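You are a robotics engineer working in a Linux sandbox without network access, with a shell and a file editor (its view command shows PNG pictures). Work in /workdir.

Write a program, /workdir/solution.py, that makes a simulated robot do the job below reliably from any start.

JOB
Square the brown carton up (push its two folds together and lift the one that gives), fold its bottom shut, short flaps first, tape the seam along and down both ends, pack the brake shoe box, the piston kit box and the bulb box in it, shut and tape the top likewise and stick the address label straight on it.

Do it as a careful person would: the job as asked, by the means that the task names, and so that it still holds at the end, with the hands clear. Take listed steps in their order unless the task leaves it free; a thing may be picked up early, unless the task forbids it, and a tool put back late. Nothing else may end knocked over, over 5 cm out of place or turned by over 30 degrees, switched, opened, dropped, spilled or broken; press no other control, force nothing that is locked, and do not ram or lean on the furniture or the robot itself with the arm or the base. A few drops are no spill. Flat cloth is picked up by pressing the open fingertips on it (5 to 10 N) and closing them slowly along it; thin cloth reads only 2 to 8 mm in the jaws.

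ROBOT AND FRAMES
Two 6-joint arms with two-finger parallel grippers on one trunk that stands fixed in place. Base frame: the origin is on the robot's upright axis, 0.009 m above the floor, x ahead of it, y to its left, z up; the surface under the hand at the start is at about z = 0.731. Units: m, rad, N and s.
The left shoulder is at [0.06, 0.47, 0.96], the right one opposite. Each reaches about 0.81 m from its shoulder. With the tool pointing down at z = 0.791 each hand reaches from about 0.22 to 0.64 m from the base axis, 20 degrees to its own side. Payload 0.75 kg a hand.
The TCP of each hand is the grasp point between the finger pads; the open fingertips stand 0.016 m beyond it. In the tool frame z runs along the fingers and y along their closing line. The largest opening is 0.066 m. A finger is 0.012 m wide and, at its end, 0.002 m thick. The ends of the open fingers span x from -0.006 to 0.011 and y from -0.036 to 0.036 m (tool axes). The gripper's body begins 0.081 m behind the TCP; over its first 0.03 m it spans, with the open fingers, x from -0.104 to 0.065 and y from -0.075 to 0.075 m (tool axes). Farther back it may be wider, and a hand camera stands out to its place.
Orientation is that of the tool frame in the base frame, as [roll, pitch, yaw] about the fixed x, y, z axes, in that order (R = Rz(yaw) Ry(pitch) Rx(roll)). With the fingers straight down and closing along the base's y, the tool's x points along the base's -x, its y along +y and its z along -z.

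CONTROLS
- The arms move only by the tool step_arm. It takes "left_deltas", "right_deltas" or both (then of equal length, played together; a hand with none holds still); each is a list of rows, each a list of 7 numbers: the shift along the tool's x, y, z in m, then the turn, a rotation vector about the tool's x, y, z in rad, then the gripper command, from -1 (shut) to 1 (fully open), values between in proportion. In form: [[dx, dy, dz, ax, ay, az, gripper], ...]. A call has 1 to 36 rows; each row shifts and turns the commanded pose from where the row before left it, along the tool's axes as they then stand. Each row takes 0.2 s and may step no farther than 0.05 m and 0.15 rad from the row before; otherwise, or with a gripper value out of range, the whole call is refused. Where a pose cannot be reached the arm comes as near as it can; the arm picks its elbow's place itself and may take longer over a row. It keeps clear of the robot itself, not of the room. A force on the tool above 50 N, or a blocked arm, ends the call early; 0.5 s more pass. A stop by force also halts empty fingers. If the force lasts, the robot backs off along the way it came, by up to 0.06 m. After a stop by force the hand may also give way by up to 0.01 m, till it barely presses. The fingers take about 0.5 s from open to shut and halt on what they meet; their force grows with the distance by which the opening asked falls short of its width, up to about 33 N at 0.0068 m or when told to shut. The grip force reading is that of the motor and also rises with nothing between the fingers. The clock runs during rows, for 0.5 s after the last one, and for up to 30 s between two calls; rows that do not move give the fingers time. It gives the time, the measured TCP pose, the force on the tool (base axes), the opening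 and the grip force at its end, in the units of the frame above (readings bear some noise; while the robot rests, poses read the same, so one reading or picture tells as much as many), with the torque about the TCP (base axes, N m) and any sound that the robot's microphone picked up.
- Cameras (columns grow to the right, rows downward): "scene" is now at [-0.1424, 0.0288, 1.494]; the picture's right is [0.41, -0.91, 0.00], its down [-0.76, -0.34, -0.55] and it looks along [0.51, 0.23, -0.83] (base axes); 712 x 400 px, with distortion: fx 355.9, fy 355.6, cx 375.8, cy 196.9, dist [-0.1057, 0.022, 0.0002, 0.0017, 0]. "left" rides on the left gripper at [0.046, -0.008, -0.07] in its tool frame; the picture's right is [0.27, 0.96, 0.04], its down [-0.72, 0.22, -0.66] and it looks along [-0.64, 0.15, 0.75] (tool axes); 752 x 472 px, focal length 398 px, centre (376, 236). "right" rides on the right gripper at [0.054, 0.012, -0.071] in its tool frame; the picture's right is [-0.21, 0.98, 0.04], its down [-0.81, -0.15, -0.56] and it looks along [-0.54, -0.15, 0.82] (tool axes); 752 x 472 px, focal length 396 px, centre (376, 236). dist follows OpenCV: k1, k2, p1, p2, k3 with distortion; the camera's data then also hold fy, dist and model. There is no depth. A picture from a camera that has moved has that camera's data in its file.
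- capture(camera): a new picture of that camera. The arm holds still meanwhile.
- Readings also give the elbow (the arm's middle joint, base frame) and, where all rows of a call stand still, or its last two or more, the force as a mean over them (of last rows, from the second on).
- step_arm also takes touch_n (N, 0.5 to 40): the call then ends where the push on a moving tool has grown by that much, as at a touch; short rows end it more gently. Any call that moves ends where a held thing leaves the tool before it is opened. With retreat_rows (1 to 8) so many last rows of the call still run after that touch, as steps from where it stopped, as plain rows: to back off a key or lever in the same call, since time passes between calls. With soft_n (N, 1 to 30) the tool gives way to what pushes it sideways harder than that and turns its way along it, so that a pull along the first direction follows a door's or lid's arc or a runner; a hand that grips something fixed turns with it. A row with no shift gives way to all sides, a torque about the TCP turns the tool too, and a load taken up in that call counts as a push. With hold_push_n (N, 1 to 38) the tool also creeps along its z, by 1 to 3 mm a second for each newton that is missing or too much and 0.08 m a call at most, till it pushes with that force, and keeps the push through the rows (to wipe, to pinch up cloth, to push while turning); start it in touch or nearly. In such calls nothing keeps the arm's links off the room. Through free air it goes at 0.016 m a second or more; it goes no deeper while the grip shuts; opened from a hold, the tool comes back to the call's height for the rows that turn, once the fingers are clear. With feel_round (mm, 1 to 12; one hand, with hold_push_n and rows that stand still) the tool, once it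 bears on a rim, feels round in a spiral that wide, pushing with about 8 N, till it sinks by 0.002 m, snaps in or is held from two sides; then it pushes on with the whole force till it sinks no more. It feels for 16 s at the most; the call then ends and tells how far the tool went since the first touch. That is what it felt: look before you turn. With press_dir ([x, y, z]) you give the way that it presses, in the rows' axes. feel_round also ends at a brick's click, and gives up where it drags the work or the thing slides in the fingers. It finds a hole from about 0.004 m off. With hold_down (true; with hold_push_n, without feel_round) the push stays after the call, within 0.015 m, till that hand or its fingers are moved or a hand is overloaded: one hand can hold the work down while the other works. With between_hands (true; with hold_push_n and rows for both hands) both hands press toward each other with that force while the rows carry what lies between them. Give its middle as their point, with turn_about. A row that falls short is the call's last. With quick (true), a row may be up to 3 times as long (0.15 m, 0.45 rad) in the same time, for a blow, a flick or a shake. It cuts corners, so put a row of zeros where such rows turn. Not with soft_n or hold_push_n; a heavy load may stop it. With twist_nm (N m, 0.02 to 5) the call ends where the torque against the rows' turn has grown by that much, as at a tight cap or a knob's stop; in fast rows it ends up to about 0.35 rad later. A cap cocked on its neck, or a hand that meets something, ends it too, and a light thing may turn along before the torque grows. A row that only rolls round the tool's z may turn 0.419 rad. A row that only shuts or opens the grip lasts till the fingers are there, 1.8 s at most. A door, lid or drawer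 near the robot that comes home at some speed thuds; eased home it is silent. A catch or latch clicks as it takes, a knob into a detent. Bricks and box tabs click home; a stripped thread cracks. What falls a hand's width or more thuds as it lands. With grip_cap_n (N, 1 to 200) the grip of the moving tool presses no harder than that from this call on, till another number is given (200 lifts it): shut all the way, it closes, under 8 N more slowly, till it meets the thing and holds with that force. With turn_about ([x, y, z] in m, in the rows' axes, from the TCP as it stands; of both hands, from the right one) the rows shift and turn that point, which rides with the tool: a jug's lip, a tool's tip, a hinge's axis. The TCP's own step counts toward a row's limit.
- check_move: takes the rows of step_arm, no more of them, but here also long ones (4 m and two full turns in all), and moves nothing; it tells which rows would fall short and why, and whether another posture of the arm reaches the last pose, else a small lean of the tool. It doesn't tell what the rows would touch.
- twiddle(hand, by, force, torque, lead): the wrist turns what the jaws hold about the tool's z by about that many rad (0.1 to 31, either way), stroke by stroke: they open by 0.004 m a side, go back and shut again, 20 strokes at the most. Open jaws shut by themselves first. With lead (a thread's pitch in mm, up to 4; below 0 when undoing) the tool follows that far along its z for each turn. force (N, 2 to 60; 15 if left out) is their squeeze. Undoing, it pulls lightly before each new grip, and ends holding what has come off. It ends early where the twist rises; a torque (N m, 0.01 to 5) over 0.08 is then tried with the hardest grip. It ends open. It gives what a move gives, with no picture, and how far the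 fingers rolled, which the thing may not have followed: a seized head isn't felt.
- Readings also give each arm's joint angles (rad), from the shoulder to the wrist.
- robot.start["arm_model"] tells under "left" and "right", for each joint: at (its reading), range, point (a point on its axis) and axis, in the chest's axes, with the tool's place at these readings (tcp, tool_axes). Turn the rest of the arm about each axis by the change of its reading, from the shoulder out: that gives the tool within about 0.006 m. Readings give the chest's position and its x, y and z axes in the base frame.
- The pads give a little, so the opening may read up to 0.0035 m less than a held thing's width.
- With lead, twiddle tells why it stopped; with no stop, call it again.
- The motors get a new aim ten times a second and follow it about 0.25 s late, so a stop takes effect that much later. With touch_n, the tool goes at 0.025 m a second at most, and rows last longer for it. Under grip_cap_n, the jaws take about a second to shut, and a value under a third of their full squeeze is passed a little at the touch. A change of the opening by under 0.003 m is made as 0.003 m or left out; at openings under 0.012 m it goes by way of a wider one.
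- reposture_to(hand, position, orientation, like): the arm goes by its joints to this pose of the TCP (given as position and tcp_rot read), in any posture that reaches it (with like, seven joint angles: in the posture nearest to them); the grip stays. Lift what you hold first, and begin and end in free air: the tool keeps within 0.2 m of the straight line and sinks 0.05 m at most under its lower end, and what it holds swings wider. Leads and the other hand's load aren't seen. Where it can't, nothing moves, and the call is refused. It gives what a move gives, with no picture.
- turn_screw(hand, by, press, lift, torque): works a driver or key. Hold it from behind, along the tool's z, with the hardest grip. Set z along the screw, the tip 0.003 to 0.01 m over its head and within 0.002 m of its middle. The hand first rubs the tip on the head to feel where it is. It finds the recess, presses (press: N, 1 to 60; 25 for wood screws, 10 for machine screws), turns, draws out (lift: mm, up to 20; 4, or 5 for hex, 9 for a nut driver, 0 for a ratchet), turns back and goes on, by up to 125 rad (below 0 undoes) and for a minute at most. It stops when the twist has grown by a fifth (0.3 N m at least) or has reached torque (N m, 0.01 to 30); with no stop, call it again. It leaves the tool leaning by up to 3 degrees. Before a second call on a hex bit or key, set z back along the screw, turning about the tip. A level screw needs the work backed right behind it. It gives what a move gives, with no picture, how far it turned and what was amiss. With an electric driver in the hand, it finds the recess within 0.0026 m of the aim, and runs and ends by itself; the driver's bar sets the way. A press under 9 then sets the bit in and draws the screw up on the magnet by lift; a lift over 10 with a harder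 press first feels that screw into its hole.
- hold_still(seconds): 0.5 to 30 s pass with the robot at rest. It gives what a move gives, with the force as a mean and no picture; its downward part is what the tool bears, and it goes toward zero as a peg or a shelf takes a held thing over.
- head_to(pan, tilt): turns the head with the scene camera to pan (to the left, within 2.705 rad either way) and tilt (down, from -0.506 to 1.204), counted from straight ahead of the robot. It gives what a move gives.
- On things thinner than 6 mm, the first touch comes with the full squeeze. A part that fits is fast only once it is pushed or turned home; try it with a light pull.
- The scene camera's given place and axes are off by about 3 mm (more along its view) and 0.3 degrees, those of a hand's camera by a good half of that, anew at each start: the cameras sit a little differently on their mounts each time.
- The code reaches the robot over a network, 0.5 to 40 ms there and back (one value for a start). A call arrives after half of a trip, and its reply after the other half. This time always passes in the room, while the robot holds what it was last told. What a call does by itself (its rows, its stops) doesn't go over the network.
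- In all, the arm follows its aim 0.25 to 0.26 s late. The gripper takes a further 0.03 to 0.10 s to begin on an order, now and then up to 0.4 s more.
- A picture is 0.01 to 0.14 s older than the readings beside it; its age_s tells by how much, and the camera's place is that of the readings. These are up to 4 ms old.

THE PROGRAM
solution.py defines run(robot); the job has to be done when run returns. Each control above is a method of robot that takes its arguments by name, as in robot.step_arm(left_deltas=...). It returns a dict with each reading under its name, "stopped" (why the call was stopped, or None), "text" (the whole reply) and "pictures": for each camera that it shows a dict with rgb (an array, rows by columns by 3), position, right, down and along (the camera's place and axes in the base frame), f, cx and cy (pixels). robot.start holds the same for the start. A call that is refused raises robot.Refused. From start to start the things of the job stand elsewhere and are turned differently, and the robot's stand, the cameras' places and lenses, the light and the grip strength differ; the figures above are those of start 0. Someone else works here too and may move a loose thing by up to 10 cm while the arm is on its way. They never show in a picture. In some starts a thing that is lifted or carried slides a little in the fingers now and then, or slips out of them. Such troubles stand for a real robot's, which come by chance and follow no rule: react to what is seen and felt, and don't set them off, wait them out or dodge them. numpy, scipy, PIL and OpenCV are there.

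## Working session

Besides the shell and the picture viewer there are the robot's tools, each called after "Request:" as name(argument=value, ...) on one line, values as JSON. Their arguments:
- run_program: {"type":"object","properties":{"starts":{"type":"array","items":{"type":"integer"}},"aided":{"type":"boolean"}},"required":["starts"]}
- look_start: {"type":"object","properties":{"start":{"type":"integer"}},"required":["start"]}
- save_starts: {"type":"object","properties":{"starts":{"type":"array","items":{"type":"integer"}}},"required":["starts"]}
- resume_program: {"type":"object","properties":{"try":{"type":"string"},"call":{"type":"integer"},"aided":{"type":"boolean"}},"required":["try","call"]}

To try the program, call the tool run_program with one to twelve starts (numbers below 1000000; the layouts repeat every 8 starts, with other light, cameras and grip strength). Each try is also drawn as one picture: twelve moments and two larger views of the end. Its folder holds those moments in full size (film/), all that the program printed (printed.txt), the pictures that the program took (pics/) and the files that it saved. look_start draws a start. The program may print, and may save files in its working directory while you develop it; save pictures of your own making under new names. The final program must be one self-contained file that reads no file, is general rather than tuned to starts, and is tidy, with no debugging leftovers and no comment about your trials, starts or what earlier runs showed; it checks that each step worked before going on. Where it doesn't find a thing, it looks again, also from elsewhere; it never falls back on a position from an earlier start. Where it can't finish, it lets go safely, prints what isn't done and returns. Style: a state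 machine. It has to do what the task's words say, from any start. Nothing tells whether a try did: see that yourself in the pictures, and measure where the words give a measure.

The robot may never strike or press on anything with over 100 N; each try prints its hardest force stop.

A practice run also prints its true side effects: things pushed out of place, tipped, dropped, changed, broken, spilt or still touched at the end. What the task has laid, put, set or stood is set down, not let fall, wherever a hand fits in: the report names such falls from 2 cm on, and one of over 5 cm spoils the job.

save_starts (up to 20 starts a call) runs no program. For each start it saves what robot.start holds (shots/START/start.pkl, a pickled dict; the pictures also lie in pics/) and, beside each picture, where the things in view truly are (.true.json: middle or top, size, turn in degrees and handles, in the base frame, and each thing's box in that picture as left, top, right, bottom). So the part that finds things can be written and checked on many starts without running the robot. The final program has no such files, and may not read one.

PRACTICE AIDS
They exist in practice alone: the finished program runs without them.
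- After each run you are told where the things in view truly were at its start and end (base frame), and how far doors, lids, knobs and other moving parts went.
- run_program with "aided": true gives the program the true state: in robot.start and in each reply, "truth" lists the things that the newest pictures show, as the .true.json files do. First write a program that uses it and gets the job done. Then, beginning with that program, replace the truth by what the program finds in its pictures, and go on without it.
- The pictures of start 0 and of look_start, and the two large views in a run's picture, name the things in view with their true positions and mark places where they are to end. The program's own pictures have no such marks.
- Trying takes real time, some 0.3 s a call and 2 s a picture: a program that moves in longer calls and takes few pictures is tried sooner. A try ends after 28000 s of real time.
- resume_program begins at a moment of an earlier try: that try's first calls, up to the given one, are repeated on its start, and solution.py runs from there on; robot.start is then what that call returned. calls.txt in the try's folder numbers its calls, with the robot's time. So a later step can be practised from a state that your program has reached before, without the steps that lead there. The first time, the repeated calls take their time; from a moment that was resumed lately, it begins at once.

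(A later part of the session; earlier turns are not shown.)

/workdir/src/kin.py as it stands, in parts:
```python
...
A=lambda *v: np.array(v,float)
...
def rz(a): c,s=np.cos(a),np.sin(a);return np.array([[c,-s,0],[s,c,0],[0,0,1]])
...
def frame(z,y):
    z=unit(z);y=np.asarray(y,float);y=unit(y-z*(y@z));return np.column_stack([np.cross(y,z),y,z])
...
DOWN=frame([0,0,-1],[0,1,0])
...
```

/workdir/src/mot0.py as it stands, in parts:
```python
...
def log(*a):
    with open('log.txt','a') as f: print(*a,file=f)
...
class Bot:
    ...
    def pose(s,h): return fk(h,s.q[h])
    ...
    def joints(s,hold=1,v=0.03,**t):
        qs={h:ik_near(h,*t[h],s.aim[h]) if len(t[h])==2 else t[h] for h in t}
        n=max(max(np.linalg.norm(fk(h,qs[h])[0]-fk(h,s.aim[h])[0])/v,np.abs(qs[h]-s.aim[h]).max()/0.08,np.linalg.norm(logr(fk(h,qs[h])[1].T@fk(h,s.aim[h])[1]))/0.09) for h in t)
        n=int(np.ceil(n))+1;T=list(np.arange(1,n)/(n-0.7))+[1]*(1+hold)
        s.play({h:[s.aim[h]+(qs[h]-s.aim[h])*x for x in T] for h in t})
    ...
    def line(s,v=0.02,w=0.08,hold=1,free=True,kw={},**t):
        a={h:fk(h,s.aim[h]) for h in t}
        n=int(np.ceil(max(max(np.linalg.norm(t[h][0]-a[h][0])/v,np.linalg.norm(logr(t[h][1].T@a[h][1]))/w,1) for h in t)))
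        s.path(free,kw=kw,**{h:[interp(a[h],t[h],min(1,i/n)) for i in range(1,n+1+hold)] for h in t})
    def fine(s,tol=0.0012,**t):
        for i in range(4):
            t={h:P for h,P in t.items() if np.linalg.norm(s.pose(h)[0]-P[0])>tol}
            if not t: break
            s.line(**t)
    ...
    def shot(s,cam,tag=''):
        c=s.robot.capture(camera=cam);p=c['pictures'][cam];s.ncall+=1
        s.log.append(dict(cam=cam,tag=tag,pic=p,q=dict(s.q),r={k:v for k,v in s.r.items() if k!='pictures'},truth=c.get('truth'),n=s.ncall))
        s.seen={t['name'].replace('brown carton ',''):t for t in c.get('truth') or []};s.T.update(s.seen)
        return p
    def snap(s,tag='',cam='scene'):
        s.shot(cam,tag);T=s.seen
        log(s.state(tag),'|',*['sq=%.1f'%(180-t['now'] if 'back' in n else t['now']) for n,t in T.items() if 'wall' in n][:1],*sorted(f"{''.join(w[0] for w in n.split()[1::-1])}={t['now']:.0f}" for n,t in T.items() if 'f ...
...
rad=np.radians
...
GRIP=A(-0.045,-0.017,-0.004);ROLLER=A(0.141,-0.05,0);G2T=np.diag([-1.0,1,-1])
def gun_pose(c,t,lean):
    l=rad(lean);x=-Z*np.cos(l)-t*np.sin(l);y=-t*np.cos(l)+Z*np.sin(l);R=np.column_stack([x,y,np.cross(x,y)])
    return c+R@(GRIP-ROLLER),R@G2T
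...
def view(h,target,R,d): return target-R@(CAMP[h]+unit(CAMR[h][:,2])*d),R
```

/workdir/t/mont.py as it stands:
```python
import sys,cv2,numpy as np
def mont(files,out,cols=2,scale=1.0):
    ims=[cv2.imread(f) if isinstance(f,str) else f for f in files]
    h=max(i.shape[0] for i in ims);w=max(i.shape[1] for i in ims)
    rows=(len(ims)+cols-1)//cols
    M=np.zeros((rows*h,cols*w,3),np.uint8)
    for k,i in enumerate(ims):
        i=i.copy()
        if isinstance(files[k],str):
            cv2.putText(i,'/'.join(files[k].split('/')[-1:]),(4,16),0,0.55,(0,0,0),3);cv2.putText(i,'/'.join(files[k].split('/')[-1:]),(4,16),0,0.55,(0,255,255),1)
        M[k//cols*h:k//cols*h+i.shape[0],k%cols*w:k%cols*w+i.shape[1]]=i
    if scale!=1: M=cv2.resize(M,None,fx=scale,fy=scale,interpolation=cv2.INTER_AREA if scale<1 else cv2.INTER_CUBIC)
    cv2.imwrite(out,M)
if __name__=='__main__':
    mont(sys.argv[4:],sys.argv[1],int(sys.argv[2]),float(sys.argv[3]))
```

Request:
resume_program(try="042_start3", call=117, aided=true)

```text
start 3: the program ran to its end; ended at 198 s after 20 calls; force stops 0; side effects: pa carton back bottom is still touched; pa carton front bottom is still touched; pa gun is still touched; picture: runs/044_start3/film.png
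truly, at the start (base frame, m): brown carton middle [0.428, 0.043, 0.735], turned -87.0 degrees; brake shoe box middle [0.302, 0.265, 0.755], turned -77.0 degrees; brown carton inside top [0.383, 0.041, 0.811], turned -87.0 degrees; piston kit box middle [0.388, 0.317, 0.757], turned -77.0 degrees; bulb box middle [0.465, 0.276, 0.753], turned -92.0 degrees; address label middle [0.573, 0.283, 0.808], turned -82.0 degrees; label feeder middle [0.598, 0.287, 0.77], turned -82.0 degrees; brown carton left bottom flap middle [0.341, 0.074, 0.741], turned to 0.0 degrees (shut 90.0, open 0.0); brown carton front bottom flap middle [0.339, 0.038, 0.735], turned to 0.0 degrees (shut 90.0, open 0.0); brown carton back bottom flap middle [0.348, -0.111, 0.744], turned to 0.0 degrees (shut 90.0, open 0.0); brown carton left wall middle [0.426, 0.078, 0.741], turned to 2.0 degrees (shut 90.0, open 0.0); brown carton back wall middle [0.436, -0.106, 0.744], turned to 178.0 degrees (shut 90.0, open 0.0); brown carton left top flap middle [0.511, 0.083, 0.741], turned to 0.0 degrees (shut 90.0, open 0.0); brown carton front top flap middle [0.517, 0.048, 0.735], turned to 0.0 degrees (shut 90.0, open 0.0); brown carton back top flap middle [0.525, -0.101, 0.744], turned to 0.0 degrees (shut 90.0, open 0.0)
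truly, at the end (base frame, m): brown carton middle [0.302, -0.099, 0.859], turned -79.0 degrees; brake shoe box middle [0.302, 0.265, 0.755], turned -77.0 degrees; brown carton inside top [0.378, -0.085, 0.904], turned -79.0 degrees; piston kit box middle [0.388, 0.317, 0.757], turned -77.0 degrees; bulb box middle [0.465, 0.276, 0.753], turned -92.0 degrees; address label middle [0.573, 0.283, 0.808], turned -82.0 degrees; brown carton left bottom flap middle [0.363, -0.016, 0.906], turned to 90.0 degrees (shut 90.0, open 0.0); brown carton front bottom flap middle [0.34, -0.092, 0.91], turned to 90.3 degrees (shut 90.0, open 0.0); brown carton back bottom flap middle [0.417, -0.084, 0.91], turned to 90.3 degrees (shut 90.0, open 0.0); red tape gun middle [0.403, -0.243, 1.029], turned -63.0 degrees; brown carton left wall middle [0.358, 0.022, 0.859], turned to 87.4 degrees (shut 90.0, open 0.0); brown carton right bottom flap middle [0.394, -0.16, 0.906], turned to 90.0 degrees (shut 90.0, open 0.0); brown carton left top flap middle [0.358, 0.022, 0.774], turned to 0.0 degrees (shut 90.0, open 0.0); brown carton right wall middle [0.399, -0.198, 0.859], turned to 87.4 degrees (shut 90.0, open 0.0); brown carton front top flap middle [0.303, -0.099, 0.77], turned to 0.5 degrees (shut 90.0, open 0.0); carton leaflet middle [0.701, -0.019, 0.866], turned -90.0 degrees
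truly, parts that move: brown carton left bottom flap turns from 90 (shut) to 0 (open) degrees: 0 at the start, 0 to 90 on the way, 90 at the end; brown carton front bottom flap turns from 90 (shut) to 0 (open) degrees: 0 at the start, 0 to 90.3 on the way, 90.3 at the end; brown carton back bottom flap turns from 90 (shut) to 0 (open) degrees: 0 at the start, 0 to 90.3 on the way, 90.3 at the end; brown carton left wall turns from 90 (shut) to 0 (open) degrees: 2 at the start, 2 to 87.4 on the way, 87.4 at the end; brown carton back wall turns from 90 (shut) to 0 (open) degrees: 178 at the start, 92.6 to 178 on the way, 92.6 at the end; brown carton left top flap turns from 90 (shut) to 0 (open) degrees: 0 at the start, 0 to 0 on the way, 0 at the end; brown carton front top flap turns from 90 (shut) to 0 (open) degrees: 0 at the start, 0 to 0.6 on the way, 0.5 at the end; brown carton back top flap turns from 90 (shut) to 0 (open) degrees: 0 at the start, 0 to 0 on the way, 0 at the end
```

```bash
cd /workdir; python3 t/v.py -l -c 230,20,400,300 -s 1.2 -i=0:7 -n 4
```

```text
3 pre r(432,-341,1097) e(0,0,0) F(10,4,-8) w22 | sq=87.4 bb=90 bf=90 bl=90 br=90 bro[0.302,-0.099,0.859]-79.0/90
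     roller [151.   0.  30.] gun in hand [ 0. -4.  6.] tq [0.04, -0.22, -0.11] []
9 near r(432,-344,1001) e(0,0,0) F(4,3,-7) w22 | sq=87.4 bb=90 bf=90 bl=90 br=90 bro[0.302,-0.099,0.859]-79.0/90
     roller [140.  -1. -56.] gun in hand [ 3. -4.  5.] tq [-0.03, -0.24, -0.09] []
11 press r(429,-329,1001) e(1,-7,0) F(-5,-10,1) w22 | sq=87.4 bb=90 bf=90 bl=90 br=90 bro[0.302,-0.099,0.859]-79.0/90
     roller [129.   2. -58.] gun in hand [ 4. -3.  5.] tq [-0.69, 0.17, 0.09] []
   note ['heard: rip']
13 up r(428,-327,1044) e(0,-5,-3) F(2,-2,-14) w22 | sq=87.4 bb=90 bf=90 bl=90 br=90 bro[0.302,-0.099,0.859]-79.0/90
     roller [128.  -0. -17.] gun in hand [ 3. -3.  6.] tq [-0.67, -0.35, -0.06] []
   note ['heard: rip']
15 corner r(421,-297,1076) e(-1,-7,-1) F(-4,-10,-6) w22 | sq=87.4 bb=90 bf=90 bl=90 br=90 bro[0.302,-0.099,0.859]-79.0/90
     roller [126.   0.  -4.] gun in hand [ 1. -3.  6.] tq [-0.92, 0.13, 0.17] []
17 top r(417,-268,1077) e(2,-10,0) F(-3,-14,-3) w24 | sq=87.4 bb=90 bf=90 bl=90 br=90 bro[0.302,-0.099,0.859]-79.0/90
     roller [101.   3.  -4.] gun in hand [-1.  3.  6.] tq [-1.19, 0.0, 0.09] []
   note ['heard: rip']
19 top r(410,-222,1076) e(4,-13,-1) F(-3,-20,-2) w28 | sq=87.4 bb=90 bf=90 bl=90 br=90 bro[0.302,-0.099,0.859]-79.0/90
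     roller [62.  5. -8.] gun in hand [-4. 13.  7.] tq [-1.99, -0.03, 0.28] []
```

View /workdir/t/a.png

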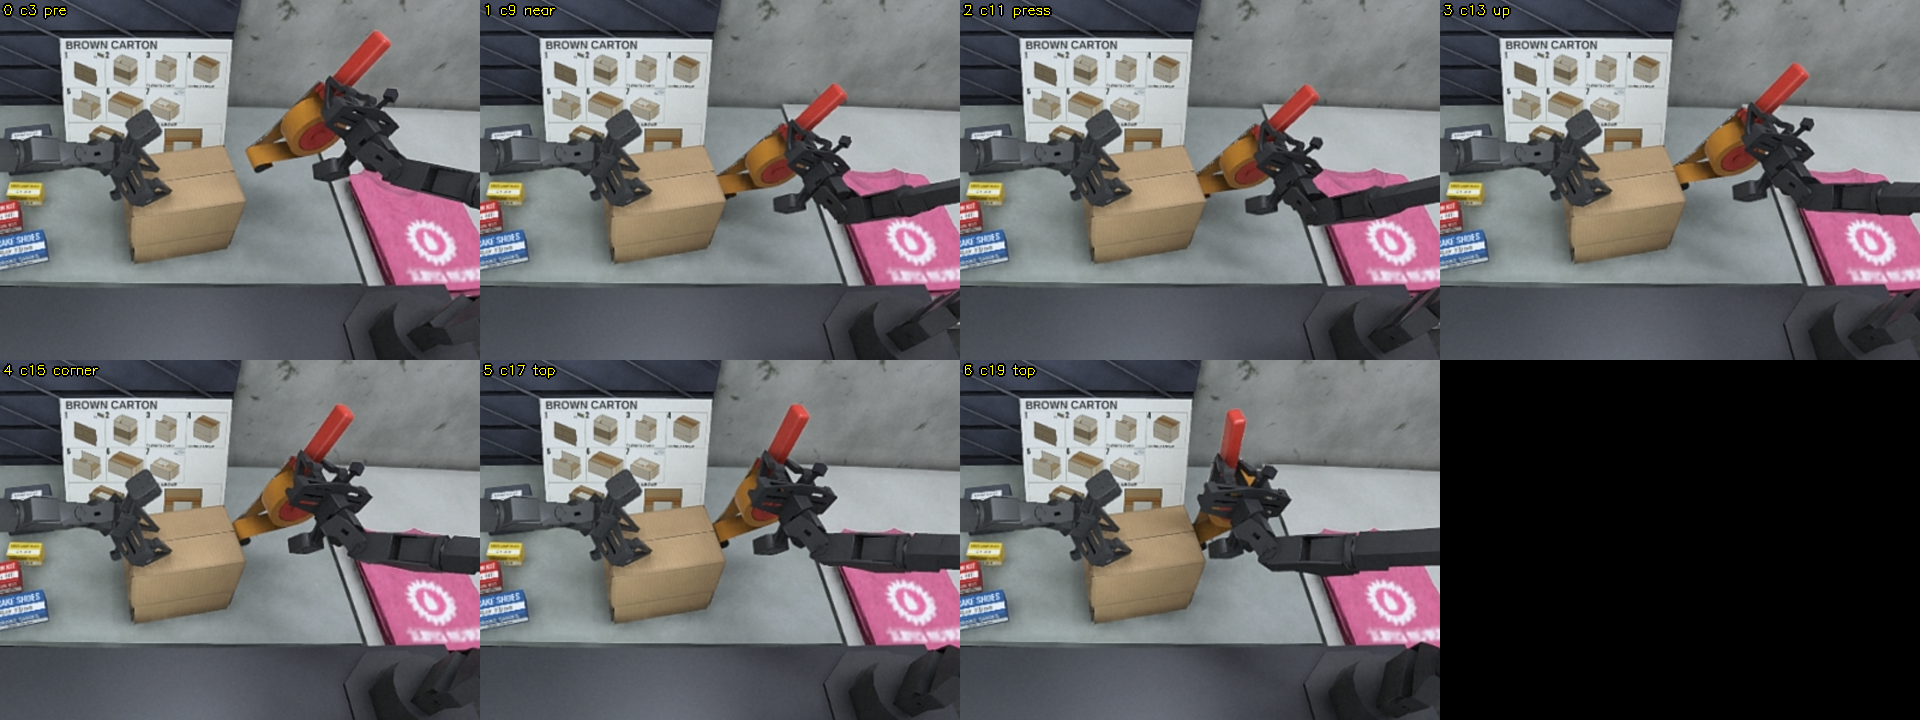

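```bash
cd /workdir; cat > exp/g5.py <<'E'
START=3
WATCH=['brown carton']
def main(b):
    b.g['left']=0.75;b.g['right']=-1
    u=rz(rad(-79))[:,0];w=np.cross(Z,u);c=A(0.3785,-0.088,0.9115)
    def G(a,z,lean): return dict(right=gun_pose(c+u*a+Z*z,-u,lean))
    def S(tag):
        b.snap(tag);p,R=b.pose('right');d=p+R@G2T@(ROLLER-GRIP)-c;g=b.T.get('red tape gun')
        log('     roller',(A(d@u,d@w,d[2])*1000).round(),'gun in hand',((G2T@R.T@(g['centre']-p)+GRIP)*1000).round(),'tq',b.r['right_wrist_torque'],[b.seen[n] for n in b.seen if 'tape' in n and 'gun' not in n])
    b.joints(right=rad(A(25,-14,135,-90,50,10)));b.joints(**G(0.15,0.03,-25))
    b.line(**G(0.14,-0.045,-30));b.fine(**G(0.14,-0.045,-30));S('near')
    b.line(**G(0.12,-0.045,-30),v=0.004,free=False,hold=4);S('press')
    b.line(**G(0.12,0.0,-30),v=0.005,free=False);S('up')
    b.line(**G(0.117,0.012,-30),v=0.005,free=False);S('up')
    b.line(**G(0.11,0.022,-30),v=0.005,free=False);S('up')
    b.line(**G(0.095,0.025,-25),v=0.005,free=False);S('over')
    b.line(**G(0.08,0.015,-20),v=0.005,free=False);S('top')
    b.line(**G(0.05,0.008,-20),v=0.005,free=False);S('top')
    b.line(**G(0.02,0.008,-20),v=0.005,free=False);S('top');b.shot('left')
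E
./mk exp/g5.py; python3 t/dry.py 042 -1
```

```text
dry done 25
```

Request:
resume_program(try="042_start3", call=117, aided=true)

```text
start 3: the program ran to its end; ended at 199 s after 22 calls; force stops 0; side effects: pa carton back bottom is still touched; pa carton front bottom is still touched; pa gun is still touched; picture: runs/045_start3/film.png
truly, at the start (base frame, m): brown carton middle [0.428, 0.043, 0.735], turned -87.0 degrees; brake shoe box middle [0.302, 0.265, 0.755], turned -77.0 degrees; brown carton inside top [0.383, 0.041, 0.811], turned -87.0 degrees; piston kit box middle [0.388, 0.317, 0.757], turned -77.0 degrees; bulb box middle [0.465, 0.276, 0.753], turned -92.0 degrees; address label middle [0.573, 0.283, 0.808], turned -82.0 degrees; label feeder middle [0.598, 0.287, 0.77], turned -82.0 degrees; brown carton left bottom flap middle [0.341, 0.074, 0.741], turned to 0.0 degrees (shut 90.0, open 0.0); brown carton front bottom flap middle [0.339, 0.038, 0.735], turned to 0.0 degrees (shut 90.0, open 0.0); brown carton back bottom flap middle [0.348, -0.111, 0.744], turned to 0.0 degrees (shut 90.0, open 0.0); brown carton left wall middle [0.426, 0.078, 0.741], turned to 2.0 degrees (shut 90.0, open 0.0); brown carton back wall middle [0.436, -0.106, 0.744], turned to 178.0 degrees (shut 90.0, open 0.0); brown carton left top flap middle [0.511, 0.083, 0.741], turned to 0.0 degrees (shut 90.0, open 0.0); brown carton front top flap middle [0.517, 0.048, 0.735], turned to 0.0 degrees (shut 90.0, open 0.0); brown carton back top flap middle [0.525, -0.101, 0.744], turned to 0.0 degrees (shut 90.0, open 0.0)
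truly, at the end (base frame, m): brown carton middle [0.302, -0.099, 0.859], turned -79.0 degrees; brake shoe box middle [0.302, 0.265, 0.755], turned -77.0 degrees; brown carton inside top [0.378, -0.085, 0.904], turned -79.0 degrees; piston kit box middle [0.388, 0.317, 0.757], turned -77.0 degrees; bulb box middle [0.465, 0.276, 0.753], turned -92.0 degrees; address label middle [0.573, 0.283, 0.808], turned -82.0 degrees; brown carton left bottom flap middle [0.363, -0.016, 0.906], turned to 90.0 degrees (shut 90.0, open 0.0); brown carton front bottom flap middle [0.34, -0.092, 0.91], turned to 90.3 degrees (shut 90.0, open 0.0); brown carton back bottom flap middle [0.417, -0.084, 0.91], turned to 90.3 degrees (shut 90.0, open 0.0); red tape gun middle [0.391, -0.196, 1.039], turned 94.0 degrees; brown carton left wall middle [0.358, 0.022, 0.859], turned to 87.4 degrees (shut 90.0, open 0.0); brown carton left top flap middle [0.358, 0.022, 0.774], turned to 0.0 degrees (shut 90.0, open 0.0); brown carton front top flap middle [0.303, -0.099, 0.77], turned to 0.6 degrees (shut 90.0, open 0.0); carton leaflet middle [0.701, -0.019, 0.866], turned -90.0 degrees; label feeder middle [0.598, 0.287, 0.77], turned -82.0 degrees
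truly, parts that move: brown carton left bottom flap turns from 90 (shut) to 0 (open) degrees: 0 at the start, 0 to 90 on the way, 90 at the end; brown carton front bottom flap turns from 90 (shut) to 0 (open) degrees: 0 at the start, 0 to 90.3 on the way, 90.3 at the end; brown carton back bottom flap turns from 90 (shut) to 0 (open) degrees: 0 at the start, 0 to 90.3 on the way, 90.3 at the end; brown carton left wall turns from 90 (shut) to 0 (open) degrees: 2 at the start, 2 to 87.4 on the way, 87.4 at the end; brown carton back wall turns from 90 (shut) to 0 (open) degrees: 178 at the start, 92.6 to 178 on the way, 92.6 at the end; brown carton left top flap turns from 90 (shut) to 0 (open) degrees: 0 at the start, 0 to 0 on the way, 0 at the end; brown carton front top flap turns from 90 (shut) to 0 (open) degrees: 0 at the start, 0 to 0.6 on the way, 0.6 at the end; brown carton back top flap turns from 90 (shut) to 0 (open) degrees: 0 at the start, 0 to 0 on the way, 0 at the end
```

```bash
cd /workdir; python3 t/v.py -l -c 340,60,220,170 -s 2.2 -i=0:9 -n 3
```

```text
5 near r(433,-344,1011) e(1,0,0) F(1,0,2) w22 | sq=87.4 bb=90 bf=90 bl=90 br=90 bro[0.302,-0.099,0.859]-79.0/90
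     roller [141.   2. -45.] gun in hand [ 4. -3.  5.] tq [-0.17, 0.2, 0.12] []
7 press r(430,-330,1009) e(2,-6,-2) F(-3,-8,-5) w22 | sq=87.4 bb=90 bf=90 bl=90 br=90 bro[0.302,-0.099,0.859]-79.0/90
     roller [129.   1. -50.] gun in hand [ 3. -4.  5.] tq [-0.55, -0.33, -0.03] []
   note ['heard: rip']
9 up r(428,-328,1052) e(-1,-3,-4) F(2,-2,-14) w22 | sq=87.4 bb=90 bf=90 bl=90 br=90 bro[0.302,-0.099,0.859]-79.0/90
     roller [128.  -2.  -7.] gun in hand [ 2. -4.  5.] tq [-0.67, -0.34, -0.1] []
   note ['heard: rip']
11 up r(427,-324,1068) e(-1,-2,0) F(2,-1,-10) w22 | sq=87.4 bb=90 bf=90 bl=90 br=90 bro[0.302,-0.099,0.859]-79.0/90
     roller [121.  -1.  11.] gun in hand [ 2. -4.  6.] tq [-0.22, -0.28, -0.1] []
13 up r(425,-315,1075) e(-1,0,-3) F(2,0,-13) w22 | sq=87.4 bb=90 bf=90 bl=90 br=90 bro[0.302,-0.099,0.859]-79.0/90
     roller [109.  -3.  20.] gun in hand [ 2. -4.  6.] tq [-0.06, -0.24, -0.05] []
15 over r(420,-288,1090) e(-1,-1,-1) F(-5,-6,-4) w22 | sq=87.4 bb=90 bf=90 bl=90 br=90 bro[0.302,-0.099,0.859]-79.0/90
     roller [95. -3. 24.] gun in hand [ 2. -5.  6.] tq [-0.05, -0.07, -0.02] []
17 top r(414,-260,1089) e(-2,-1,-1) F(-4,-6,-3) w22 | sq=87.4 bb=90 bf=90 bl=90 br=90 bro[0.302,-0.099,0.859]-79.0/90
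     roller [80. -3. 15.] gun in hand [ 2. -5.  7.] tq [-0.02, 0.03, 0.09] []
   note ['heard: snap, rip']
19 top r(408,-230,1088) e(-2,-1,5) F(-3,-7,0) w22 | sq=87.4 bb=90 bf=90 bl=90 br=90 bro[0.302,-0.099,0.859]-79.0/90
     roller [47. -1. 15.] gun in hand [ 1. -5.  6.] tq [0.19, 0.24, 0.21] []
   note ['heard: rip']
21 top r(402,-201,1088) e(-2,-1,5) F(-4,-8,-1) w22 | sq=87.4 bb=90 bf=90 bl=90 bro[0.302,-0.099,0.859]-79.0/90
     roller [17. -1. 15.] gun in hand [ 3. -6.  7.] tq [0.22, 0.2, 0.21] []
```

View /workdir/t/a.png

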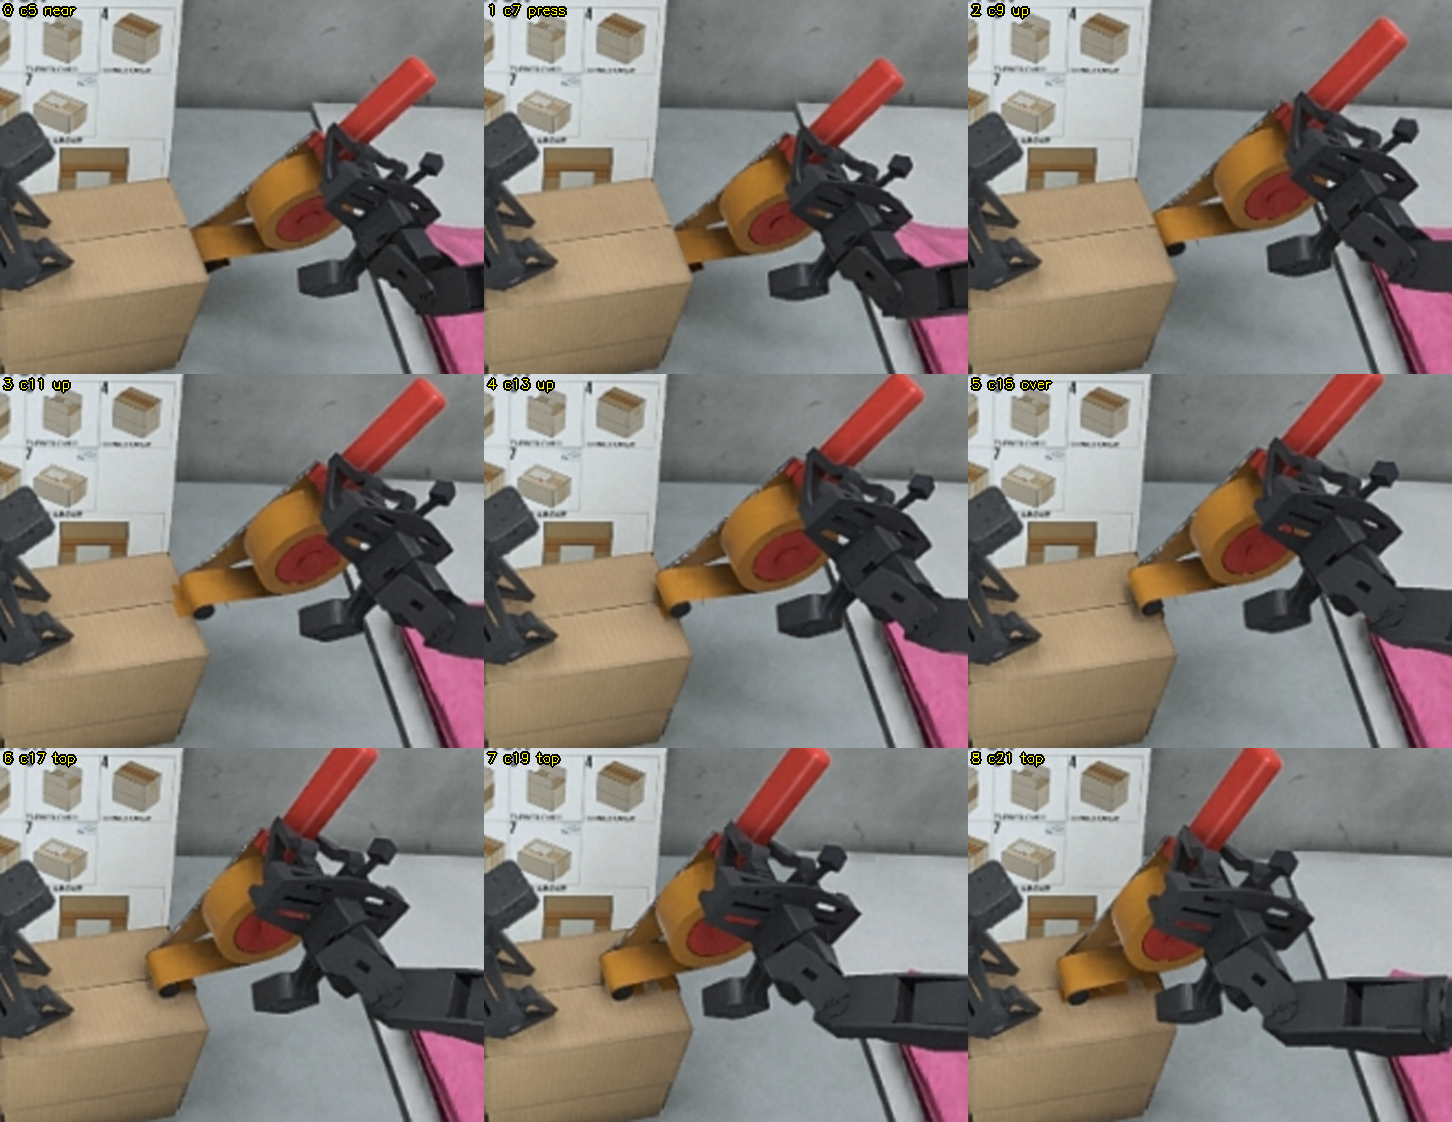

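```bash
cd /workdir; tail -1 runs/045*/calls.txt | cut -c1-100; cat > exp/g6.py <<'E'
START=3
WATCH=['brown carton']
def main(b):
    b.g['left']=0.75;b.g['right']=-1
    u=rz(rad(-79))[:,0];w=np.cross(Z,u);c=A(0.3785,-0.088,0.9115)
    def G(a,z,lean): return dict(right=gun_pose(c+u*a+Z*z,-u,lean))
    def S(tag):
        b.snap(tag);p,R=b.pose('right');d=p+R@G2T@(ROLLER-GRIP)-c;g=b.T.get('red tape gun')
        log('     roller',(A(d@u,d@w,d[2])*1000).round(),'tq',b.r['right_wrist_torque'],[b.seen[n] for n in b.seen if 'tape' in n and 'gun' not in n])
    for z in (0.025,0.035,0.045,0.055,0.07,0.1):
        b.line(**G(0.02,z,-20),v=0.005,free=False);S('lift')
    b.line(**G(0.14,0.1,-20));S('away')
    b.shot('left');b.shot('right')
    log(list(b.T))
E
./mk exp/g6.py; python3 t/dry.py 045 -1
```

```text
139 199.2 s capture
dry done 16
```

Request:
resume_program(try="045_start3", call=139, aided=true)

```text
start 3: the program ran to its end; ended at 210 s after 16 calls; force stops 0; side effects: pa carton back bottom is still touched; pa carton front bottom is still touched; pa gun is still touched; picture: runs/046_start3/film.png
truly, at the start (base frame, m): brown carton middle [0.428, 0.043, 0.735], turned -87.0 degrees; brake shoe box middle [0.302, 0.265, 0.755], turned -77.0 degrees; brown carton inside top [0.383, 0.041, 0.811], turned -87.0 degrees; piston kit box middle [0.388, 0.317, 0.757], turned -77.0 degrees; bulb box middle [0.465, 0.276, 0.753], turned -92.0 degrees; address label middle [0.573, 0.283, 0.808], turned -82.0 degrees; label feeder middle [0.598, 0.287, 0.77], turned -82.0 degrees; brown carton left bottom flap middle [0.341, 0.074, 0.741], turned to 0.0 degrees (shut 90.0, open 0.0); brown carton front bottom flap middle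 [0.339, 0.038, 0.735], turned to 0.0 degrees (shut 90.0, open 0.0); brown carton back bottom flap middle [0.348, -0.111, 0.744], turned to 0.0 degrees (shut 90.0, open 0.0); brown carton left wall middle [0.426, 0.078, 0.741], turned to 2.0 degrees (shut 90.0, open 0.0); brown carton back wall middle [0.436, -0.106, 0.744], turned to 178.0 degrees (shut 90.0, open 0.0); brown carton left top flap middle [0.511, 0.083, 0.741], turned to 0.0 degrees (shut 90.0, open 0.0); brown carton front top flap middle [0.517, 0.048, 0.735], turned to 0.0 degrees (shut 90.0, open 0.0); brown carton back top flap middle [0.525, -0.101, 0.744], turned to 0.0 degrees (shut 90.0, open 0.0)
truly, at the end (base frame, m): brown carton middle [0.302, -0.099, 0.859], turned -79.0 degrees; brake shoe box middle [0.302, 0.265, 0.755], turned -77.0 degrees; brown carton inside top [0.378, -0.085, 0.904], turned -79.0 degrees; piston kit box middle [0.388, 0.317, 0.757], turned -77.0 degrees; bulb box middle [0.465, 0.276, 0.753], turned -92.0 degrees; address label middle [0.573, 0.283, 0.808], turned -82.0 degrees; brown carton left bottom flap middle [0.363, -0.016, 0.906], turned to 90.0 degrees (shut 90.0, open 0.0); brown carton front bottom flap middle [0.34, -0.092, 0.91], turned to 90.3 degrees (shut 90.0, open 0.0); brown carton back bottom flap middle [0.417, -0.084, 0.91], turned to 90.3 degrees (shut 90.0, open 0.0); red tape gun middle [0.415, -0.312, 1.122], turned 98.0 degrees; brown carton left wall middle [0.358, 0.022, 0.859], turned to 87.4 degrees (shut 90.0, open 0.0); brown carton right bottom flap middle [0.394, -0.16, 0.906], turned to 90.0 degrees (shut 90.0, open 0.0); brown carton left top flap middle [0.358, 0.022, 0.774], turned to 0.0 degrees (shut 90.0, open 0.0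); brown carton front top flap middle [0.303, -0.099, 0.77], turned to 0.6 degrees (shut 90.0, open 0.0); carton leaflet middle [0.701, -0.019, 0.866], turned -90.0 degrees; label feeder middle [0.598, 0.287, 0.77], turned -82.0 degrees
truly, parts that move: brown carton left bottom flap turns from 90 (shut) to 0 (open) degrees: 0 at the start, 0 to 90 on the way, 90 at the end; brown carton front bottom flap turns from 90 (shut) to 0 (open) degrees: 0 at the start, 0 to 90.3 on the way, 90.3 at the end; brown carton back bottom flap turns from 90 (shut) to 0 (open) degrees: 0 at the start, 0 to 90.3 on the way, 90.3 at the end; brown carton left wall turns from 90 (shut) to 0 (open) degrees: 2 at the start, 2 to 87.4 on the way, 87.4 at the end; brown carton back wall turns from 90 (shut) to 0 (open) degrees: 178 at the start, 92.6 to 178 on the way, 92.6 at the end; brown carton left top flap turns from 90 (shut) to 0 (open) degrees: 0 at the start, 0 to 0 on the way, 0 at the end; brown carton front top flap turns from 90 (shut) to 0 (open) degrees: 0 at the start, 0 to 0.6 on the way, 0.6 at the end; brown carton back top flap turns from 90 (shut) to 0 (open) degrees: 0 at the start, 0 to 0 on the way, 0 at the end
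```

```bash
cd /workdir; python3 t/v.py -l -c 380,120,130,110 -s 3.5 -i=0,1,2,3,5,6 -n 3
```

```text
2 lift r(405,-196,1091) e(1,4,-9) F(1,2,-9) w22 | sq=87.4 bb=90 bf=90 bl=90 bro[0.302,-0.099,0.859]-79.0/90
     roller [20. -1. 14.] tq [0.17, -0.16, -0.13] []
4 lift r(406,-195,1097) e(2,5,-13) F(1,2,-12) w22 | sq=87.4 bb=90 bf=90 bl=90 bro[0.302,-0.099,0.859]-79.0/90
     roller [21. -1. 19.] tq [0.01, -0.22, -0.12] []
6 lift r(407,-195,1108) e(2,5,-12) F(1,0,-12) w22 | sq=87.4 bb=90 bf=90 bl=90 bro[0.302,-0.099,0.859]-79.0/90
     roller [22.  0. 30.] tq [0.0, -0.1, 0.0] []
8 lift r(407,-195,1118) e(2,5,-12) F(1,2,-12) w22 | sq=87.4 bb=90 bf=90 bl=90 br=90 bro[0.302,-0.099,0.859]-79.0/90
     roller [21.  1. 40.] tq [-0.01, -0.22, -0.11] []
10 lift r(407,-194,1133) e(3,5,-12) F(1,2,-11) w22 | sq=87.4 bb=90 bf=90 bl=90 br=90 bro[0.302,-0.099,0.859]-79.0/90
     roller [21.  1. 54.] tq [-0.02, -0.2, -0.14] []
12 lift r(407,-194,1163) e(3,6,-12) F(1,2,-10) w22 | sq=87.4 bb=90 bf=90 bl=90 br=90 bro[0.302,-0.099,0.859]-79.0/90
     roller [21.  1. 85.] tq [-0.03, -0.16, -0.16] []
   note ['heard: snap']
14 away r(428,-312,1168) e(0,6,-7) F(7,7,-3) w22 | sq=87.4 bb=90 bf=90 bl=90 br=90 bro[0.302,-0.099,0.859]-79.0/90
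     roller [139.  -3.  91.] tq [0.04, -0.08, -0.21] []
['brown carton', 'brake shoe box', 'inside', 'piston kit box', 'bulb box', 'address label', 'left bottom flap', 'front bottom flap', 'back bottom flap', 'red tape gun', 'left wall', 'back wall', 'left top flap', 'right wall', 'front top flap', 'carton leaflet', 'right bottom flap', 'label feeder']
```

View /workdir/t/a.png

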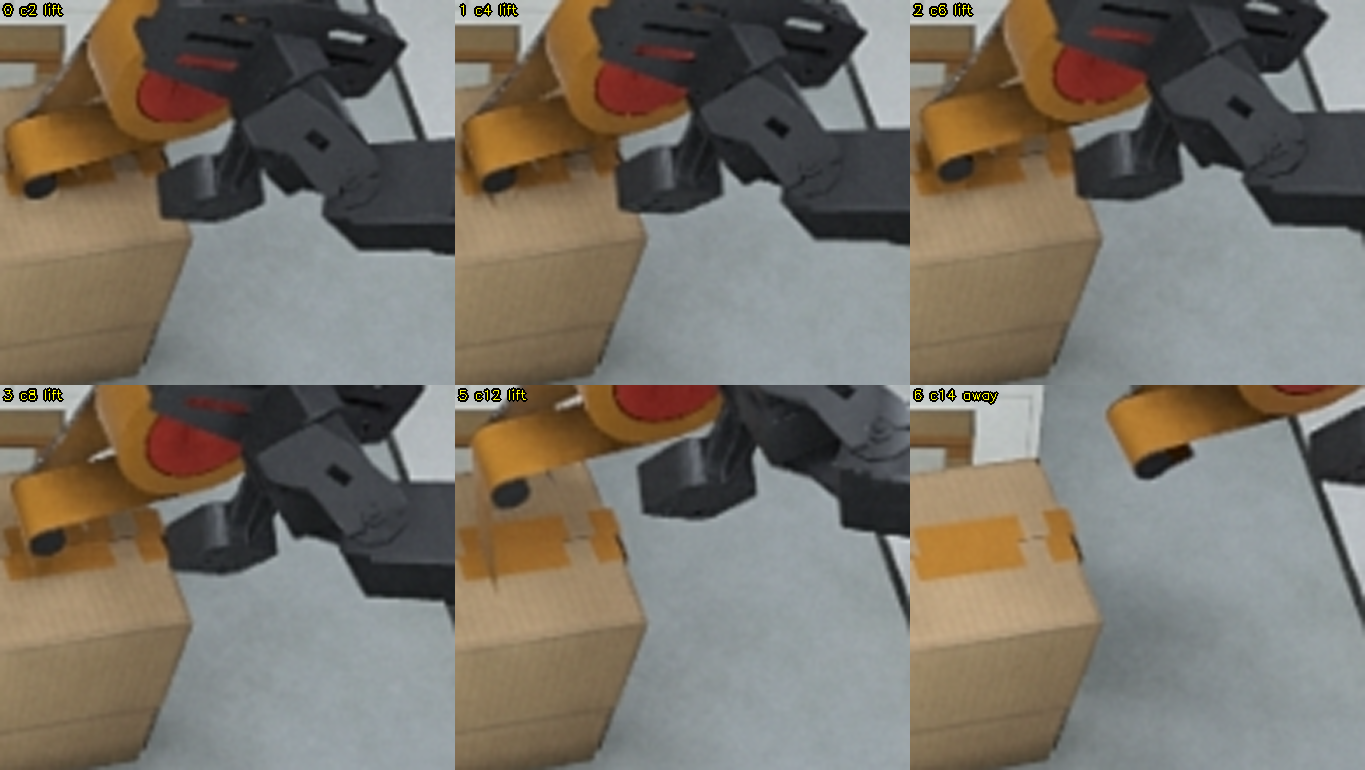

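```bash
cd /workdir
cat > exp/g7.py <<'E'
START=3
WATCH=['brown carton']
def main(b):
    b.g['left']=0.75;b.g['right']=-1
    u=rz(rad(-79))[:,0];w=np.cross(Z,u);c=A(0.3785,-0.088,0.9115)
    def G(a,z,lean): return dict(right=gun_pose(c+u*a/1000+Z*z/1000,-u,lean))
    def S(tag):
        b.snap(tag);p,R=b.pose('right');d=p+R@G2T@(ROLLER-GRIP)-c
        log('     roller',(A(d@u,d@w,d[2])*1000).round(),'tq',b.r['right_wrist_torque'])
    def M(*a): b.line(**G(*a),v=0.005,free=False,hold=0)
    b.joints(right=rad(A(25,-14,135,-90,50,10)));b.joints(**G(150,30,-25))
    b.line(**G(140,-45,-30));b.fine(**G(140,-45,-30))
    M(120,-45,-30);M(120,18,-30);M(102,8,-28);M(70,8,-20);S('top')
    p,R=b.pose('left');b.line(left=(p+Z*0.03-u*0.03,R));S('left off')
    b.joints(left=(A(0.4,0.42,1.05),DOWN))
    M(0,8,10);S('top');M(-100,8,50);S('top')
    M(-131,8,52);S('corner');M(-128,-4,52);S('corner');M(-122,-15,52);S('wall');M(-122,-45,52);S('wall')
    M(-122,-45,40);S('cut');M(-130,-45,25);S('cut');M(-150,-45,15);S('cut');M(-170,0,15);S('off');M(-170,80,15);S('off')
    b.joints(left=view('left',c-u*0.11-Z*0.03,frame(u*0.5-Z,w),0.33));b.shot('left')
E
./mk exp/g7.py; python3 t/dry.py 042 -1
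```

```text
workdir/solution.py", line 170, in line
    s.path(free,kw=kw,**{h:[interp(a[h],t[h],min(1,i/n)) for i in range(1,n+1+hold)] for h in t})
    ~~~~~~^^^^^^^^^^^^^^^^^^^^^^^^^^^^^^^^^^^^^^^^^^^^^^^^^^^^^^^^^^^^^^^^^^^^^^^^^^^^^^^^^^^^^^^
  File "/workdir/solution.py", line 165, in path
    for p,R in P: q=ik_near(h,p,R,q);Q[h].append(q)
                    ~~~~~~~^^^^^^^^^
  File "/workdir/solution.py", line 115, in ik_near
    if q is None: raise ValueError(f'out of reach {h} {p}')
                  ^^^^^^^^^^^^^^^^^^^^^^^^^^^^^^^^^^^^^^^^^
ValueError: out of reach right [0.3342 0.1609 1.0606]

dry done 20
```

```bash
cd /workdir; python3 - <<'E'
s=open('exp/g7.py').read()
s=s.replace("M(-100,8,50)","M(-100,8,40)").replace("M(-131,8,52)","M(-131,8,42)").replace("M(-128,-4,52)","M(-128,-4,46)").replace("M(-122,-15,52)","M(-122,-15,50)").replace("M(-122,-45,52)","M(-122,-45,51)")
open('exp/g7.py','w').write(s)
E
./mk exp/g7.py; python3 t/dry.py 042 -1
```

```text
dry done 40
```

Request:
resume_program(try="042_start3", call=117, aided=true)

```text
start 3: the program ran to its end; ended at 242 s after 40 calls; force stops 0; side effects: pa carton is still touched; pa gun is still touched; picture: runs/047_start3/film.png
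truly, at the start (base frame, m): brown carton middle [0.428, 0.043, 0.735], turned -87.0 degrees; brake shoe box middle [0.302, 0.265, 0.755], turned -77.0 degrees; brown carton inside top [0.383, 0.041, 0.811], turned -87.0 degrees; piston kit box middle [0.388, 0.317, 0.757], turned -77.0 degrees; bulb box middle [0.465, 0.276, 0.753], turned -92.0 degrees; address label middle [0.573, 0.283, 0.808], turned -82.0 degrees; label feeder middle [0.598, 0.287, 0.77], turned -82.0 degrees; brown carton left bottom flap middle [0.341, 0.074, 0.741], turned to 0.0 degrees (shut 90.0, open 0.0); brown carton front bottom flap middle [0.339, 0.038, 0.735], turned to 0.0 degrees (shut 90.0, open 0.0); brown carton back bottom flap middle [0.348, -0.111, 0.744], turned to 0.0 degrees (shut 90.0, open 0.0); brown carton left wall middle [0.426, 0.078, 0.741], turned to 2.0 degrees (shut 90.0, open 0.0); brown carton back wall middle [0.436, -0.106, 0.744], turned to 178.0 degrees (shut 90.0, open 0.0); brown carton left top flap middle [0.511, 0.083, 0.741], turned to 0.0 degrees (shut 90.0, open 0.0); brown carton front top flap middle [0.517, 0.048, 0.735], turned to 0.0 degrees (shut 90.0, open 0.0); brown carton back top flap middle [0.525, -0.101, 0.744], turned to 0.0 degrees (shut 90.0, open 0.0)
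truly, at the end (base frame, m): brown carton middle [0.206, 0.072, 0.829], turned -104.0 degrees; brake shoe box middle [0.302, 0.265, 0.755], turned -77.0 degrees; brown carton inside top [0.236, 0.065, 0.912], turned -104.0 degrees; piston kit box middle [0.388, 0.317, 0.757], turned -77.0 degrees; bulb box middle [0.465, 0.276, 0.753], turned -92.0 degrees; address label middle [0.573, 0.283, 0.808], turned -82.0 degrees; red tape gun middle [0.353, 0.079, 1.118], turned -29.0 degrees; brown carton left bottom flap middle [0.252, 0.135, 0.914], turned to 89.2 degrees (shut 90.0, open 0.0); brown carton left wall middle [0.291, 0.164, 0.878], turned to 88.4 degrees (shut 90.0, open 0.0); brown carton back bottom flap middle [0.257, 0.055, 0.948], turned to 78.4 degrees (shut 90.0, open 0.0); brown carton front bottom flap middle [0.198, 0.074, 0.899], turned to 77.4 degrees (shut 90.0, open 0.0); brown carton left top flap middle [0.343, 0.15, 0.812], turned to 1.4 degrees (shut 90.0, open 0.0); brown carton back wall middle [0.32, 0.039, 0.927], turned to 91.6 degrees (shut 90.0, open 0.0); brown carton right bottom flap middle [0.217, -0.009, 0.915], turned to 89.3 degrees (shut 90.0, open 0.0); brown carton back top flap middle [0.374, 0.025, 0.857], turned to 1.6 degrees (shut 90.0, open 0.0); brown carton front top flap middle [0.262, 0.058, 0.762], turned to 3.1 degrees (shut 90.0, open 0.0)
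truly, parts that move: brown carton left bottom flap turns from 90 (shut) to 0 (open) degrees: 0 at the start, 0 to 90 on the way, 89.2 at the end; brown carton front bottom flap turns from 90 (shut) to 0 (open) degrees: 0 at the start, 0 to 90.3 on the way, 77.4 at the end; brown carton back bottom flap turns from 90 (shut) to 0 (open) degrees: 0 at the start, 0 to 90.3 on the way, 78.4 at the end; brown carton left wall turns from 90 (shut) to 0 (open) degrees: 2 at the start, 2 to 88.4 on the way, 88.4 at the end; brown carton back wall turns from 90 (shut) to 0 (open) degrees: 178 at the start, 91.6 to 178 on the way, 91.6 at the end; brown carton left top flap turns from 90 (shut) to 0 (open) degrees: 0 at the start, 0 to 1.4 on the way, 1.4 at the end; brown carton front top flap turns from 90 (shut) to 0 (open) degrees: 0 at the start, 0 to 3.1 on the way, 3.1 at the end; brown carton back top flap turns from 90 (shut) to 0 (open) degrees: 0 at the start, 0 to 2.4 on the way, 1.6 at the end
```

```bash
cd /workdir; python3 t/v.py -l -c 220,70,300,200 -s 1.4 -n 4
```

```text
12 top r(412,-250,1087) e(-2,-1,4) F(-4,-6,0) w22 | sq=87.4 bb=90 bf=90 bl=90 br=90 bro[0.302,-0.099,0.859]-79.0/90
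     roller [68. -0. 13.] tq [0.15, 0.23, 0.22]
14 left off l(358,-9,930) e(-2,4,-29) F(4,-6,18) w58 | sq=87.4 bb=90 bf=90 bl=90 br=90 bro[0.302,-0.099,0.859]-79.0/90
     roller [68.  0. 15.] tq [0.14, 0.25, 0.18]
   note ['heard: rip, snap']
17 top l(405,418,1033) e(5,-2,-17) F(0,0,-6) w58 r(381,-89,1109) e(-2,-1,0) F(-2,-10,-3) w22 | sq=87.4 bb=78 bf=79 bl=89 br=89 bro[0.263,0.058,0.859]-131.0/90
     roller [ 3. -0.  8.] tq [0.0, 0.02, 0.22]
20 top r(346,103,1076) e(1,-1,-7) F(-2,-17,-3) w22 | sq=87.4 bb=78 bf=78 bl=89 br=89 bro[0.218,0.093,0.843]-120.0/54
     roller [-97.   2.   2.] tq [0.12, -0.05, -0.02]
22 corner r(342,140,1074) e(3,1,-6) F(-1,-19,-4) w22 | sq=87.4 bb=78 bf=78 bl=89 br=89 bro[0.206,0.098,0.831]-115.0/43
     roller [-128.    5.    4.] tq [0.05, -0.25, 0.33]
24 corner r(341,148,1056) e(4,1,-4) F(-1,-22,-3) w22 | sq=87.4 bb=78 bf=78 bl=89 br=89 bro[0.209,0.097,0.834]-116.0/45
     roller [-124.    6.   -5.] tq [-0.03, -0.27, 0.21]
26 wall r(337,152,1044) e(1,1,2) F(-1,-11,3) w22 | sq=87.4 bb=78 bf=78 bl=89 br=89 bro[0.21,0.095,0.834]-115.0/47
     roller [-119.    4.  -10.] tq [-0.28, 0.58, 0.3]
28 wall r(337,154,1020) e(2,0,11) F(-1,-2,8) w22 | sq=87.9 bb=90 bf=78 bl=90 br=90 bro[0.213,0.088,0.833]-114.0/50
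     roller [-114.    7.  -28.] tq [-0.78, 0.51, 0.04]
30 cut r(347,128,1017) e(5,3,-13) F(6,20,-4) w22 | sq=88.4 bb=89 bf=78 bl=90 br=90 bro[0.218,0.078,0.827]-111.0/52
     roller [-115.    8.  -53.] tq [-0.19, -0.14, 0.12]
32 cut r(349,92,1033) e(1,4,-16) F(4,18,-7) w22 | sq=88.4 bb=88 bf=77 bl=90 br=90 bro[0.209,0.072,0.832]-104.0/55
     roller [-128.    2.  -60.] tq [0.19, 0.0, -0.26]
34 cut r(353,78,1040) e(3,2,-15) F(5,15,-5) w22 | sq=88.4 bb=86 bf=77 bl=89 br=90 bro[0.207,0.072,0.83]-104.0/55
     roller [-143.    5.  -59.] tq [-0.05, -0.13, -0.05]
36 off r(345,99,1091) e(-2,4,-8) F(-3,-16,-5) w22 | sq=88.4 bb=78 bf=77 bl=89 br=89 bro[0.206,0.072,0.829]-104.0/51
     roller [-172.    1.   -8.] tq [0.17, 0.0, -0.12]
38 off r(343,106,1159) e(-3,10,-21) F(-1,-10,-8) w22 | sq=88.4 bb=78 bf=77 bl=89 br=89 bro[0.206,0.072,0.829]-104.0/51
     roller [-174.   -1.   60.] tq [0.18, 0.01, 0.17]
```

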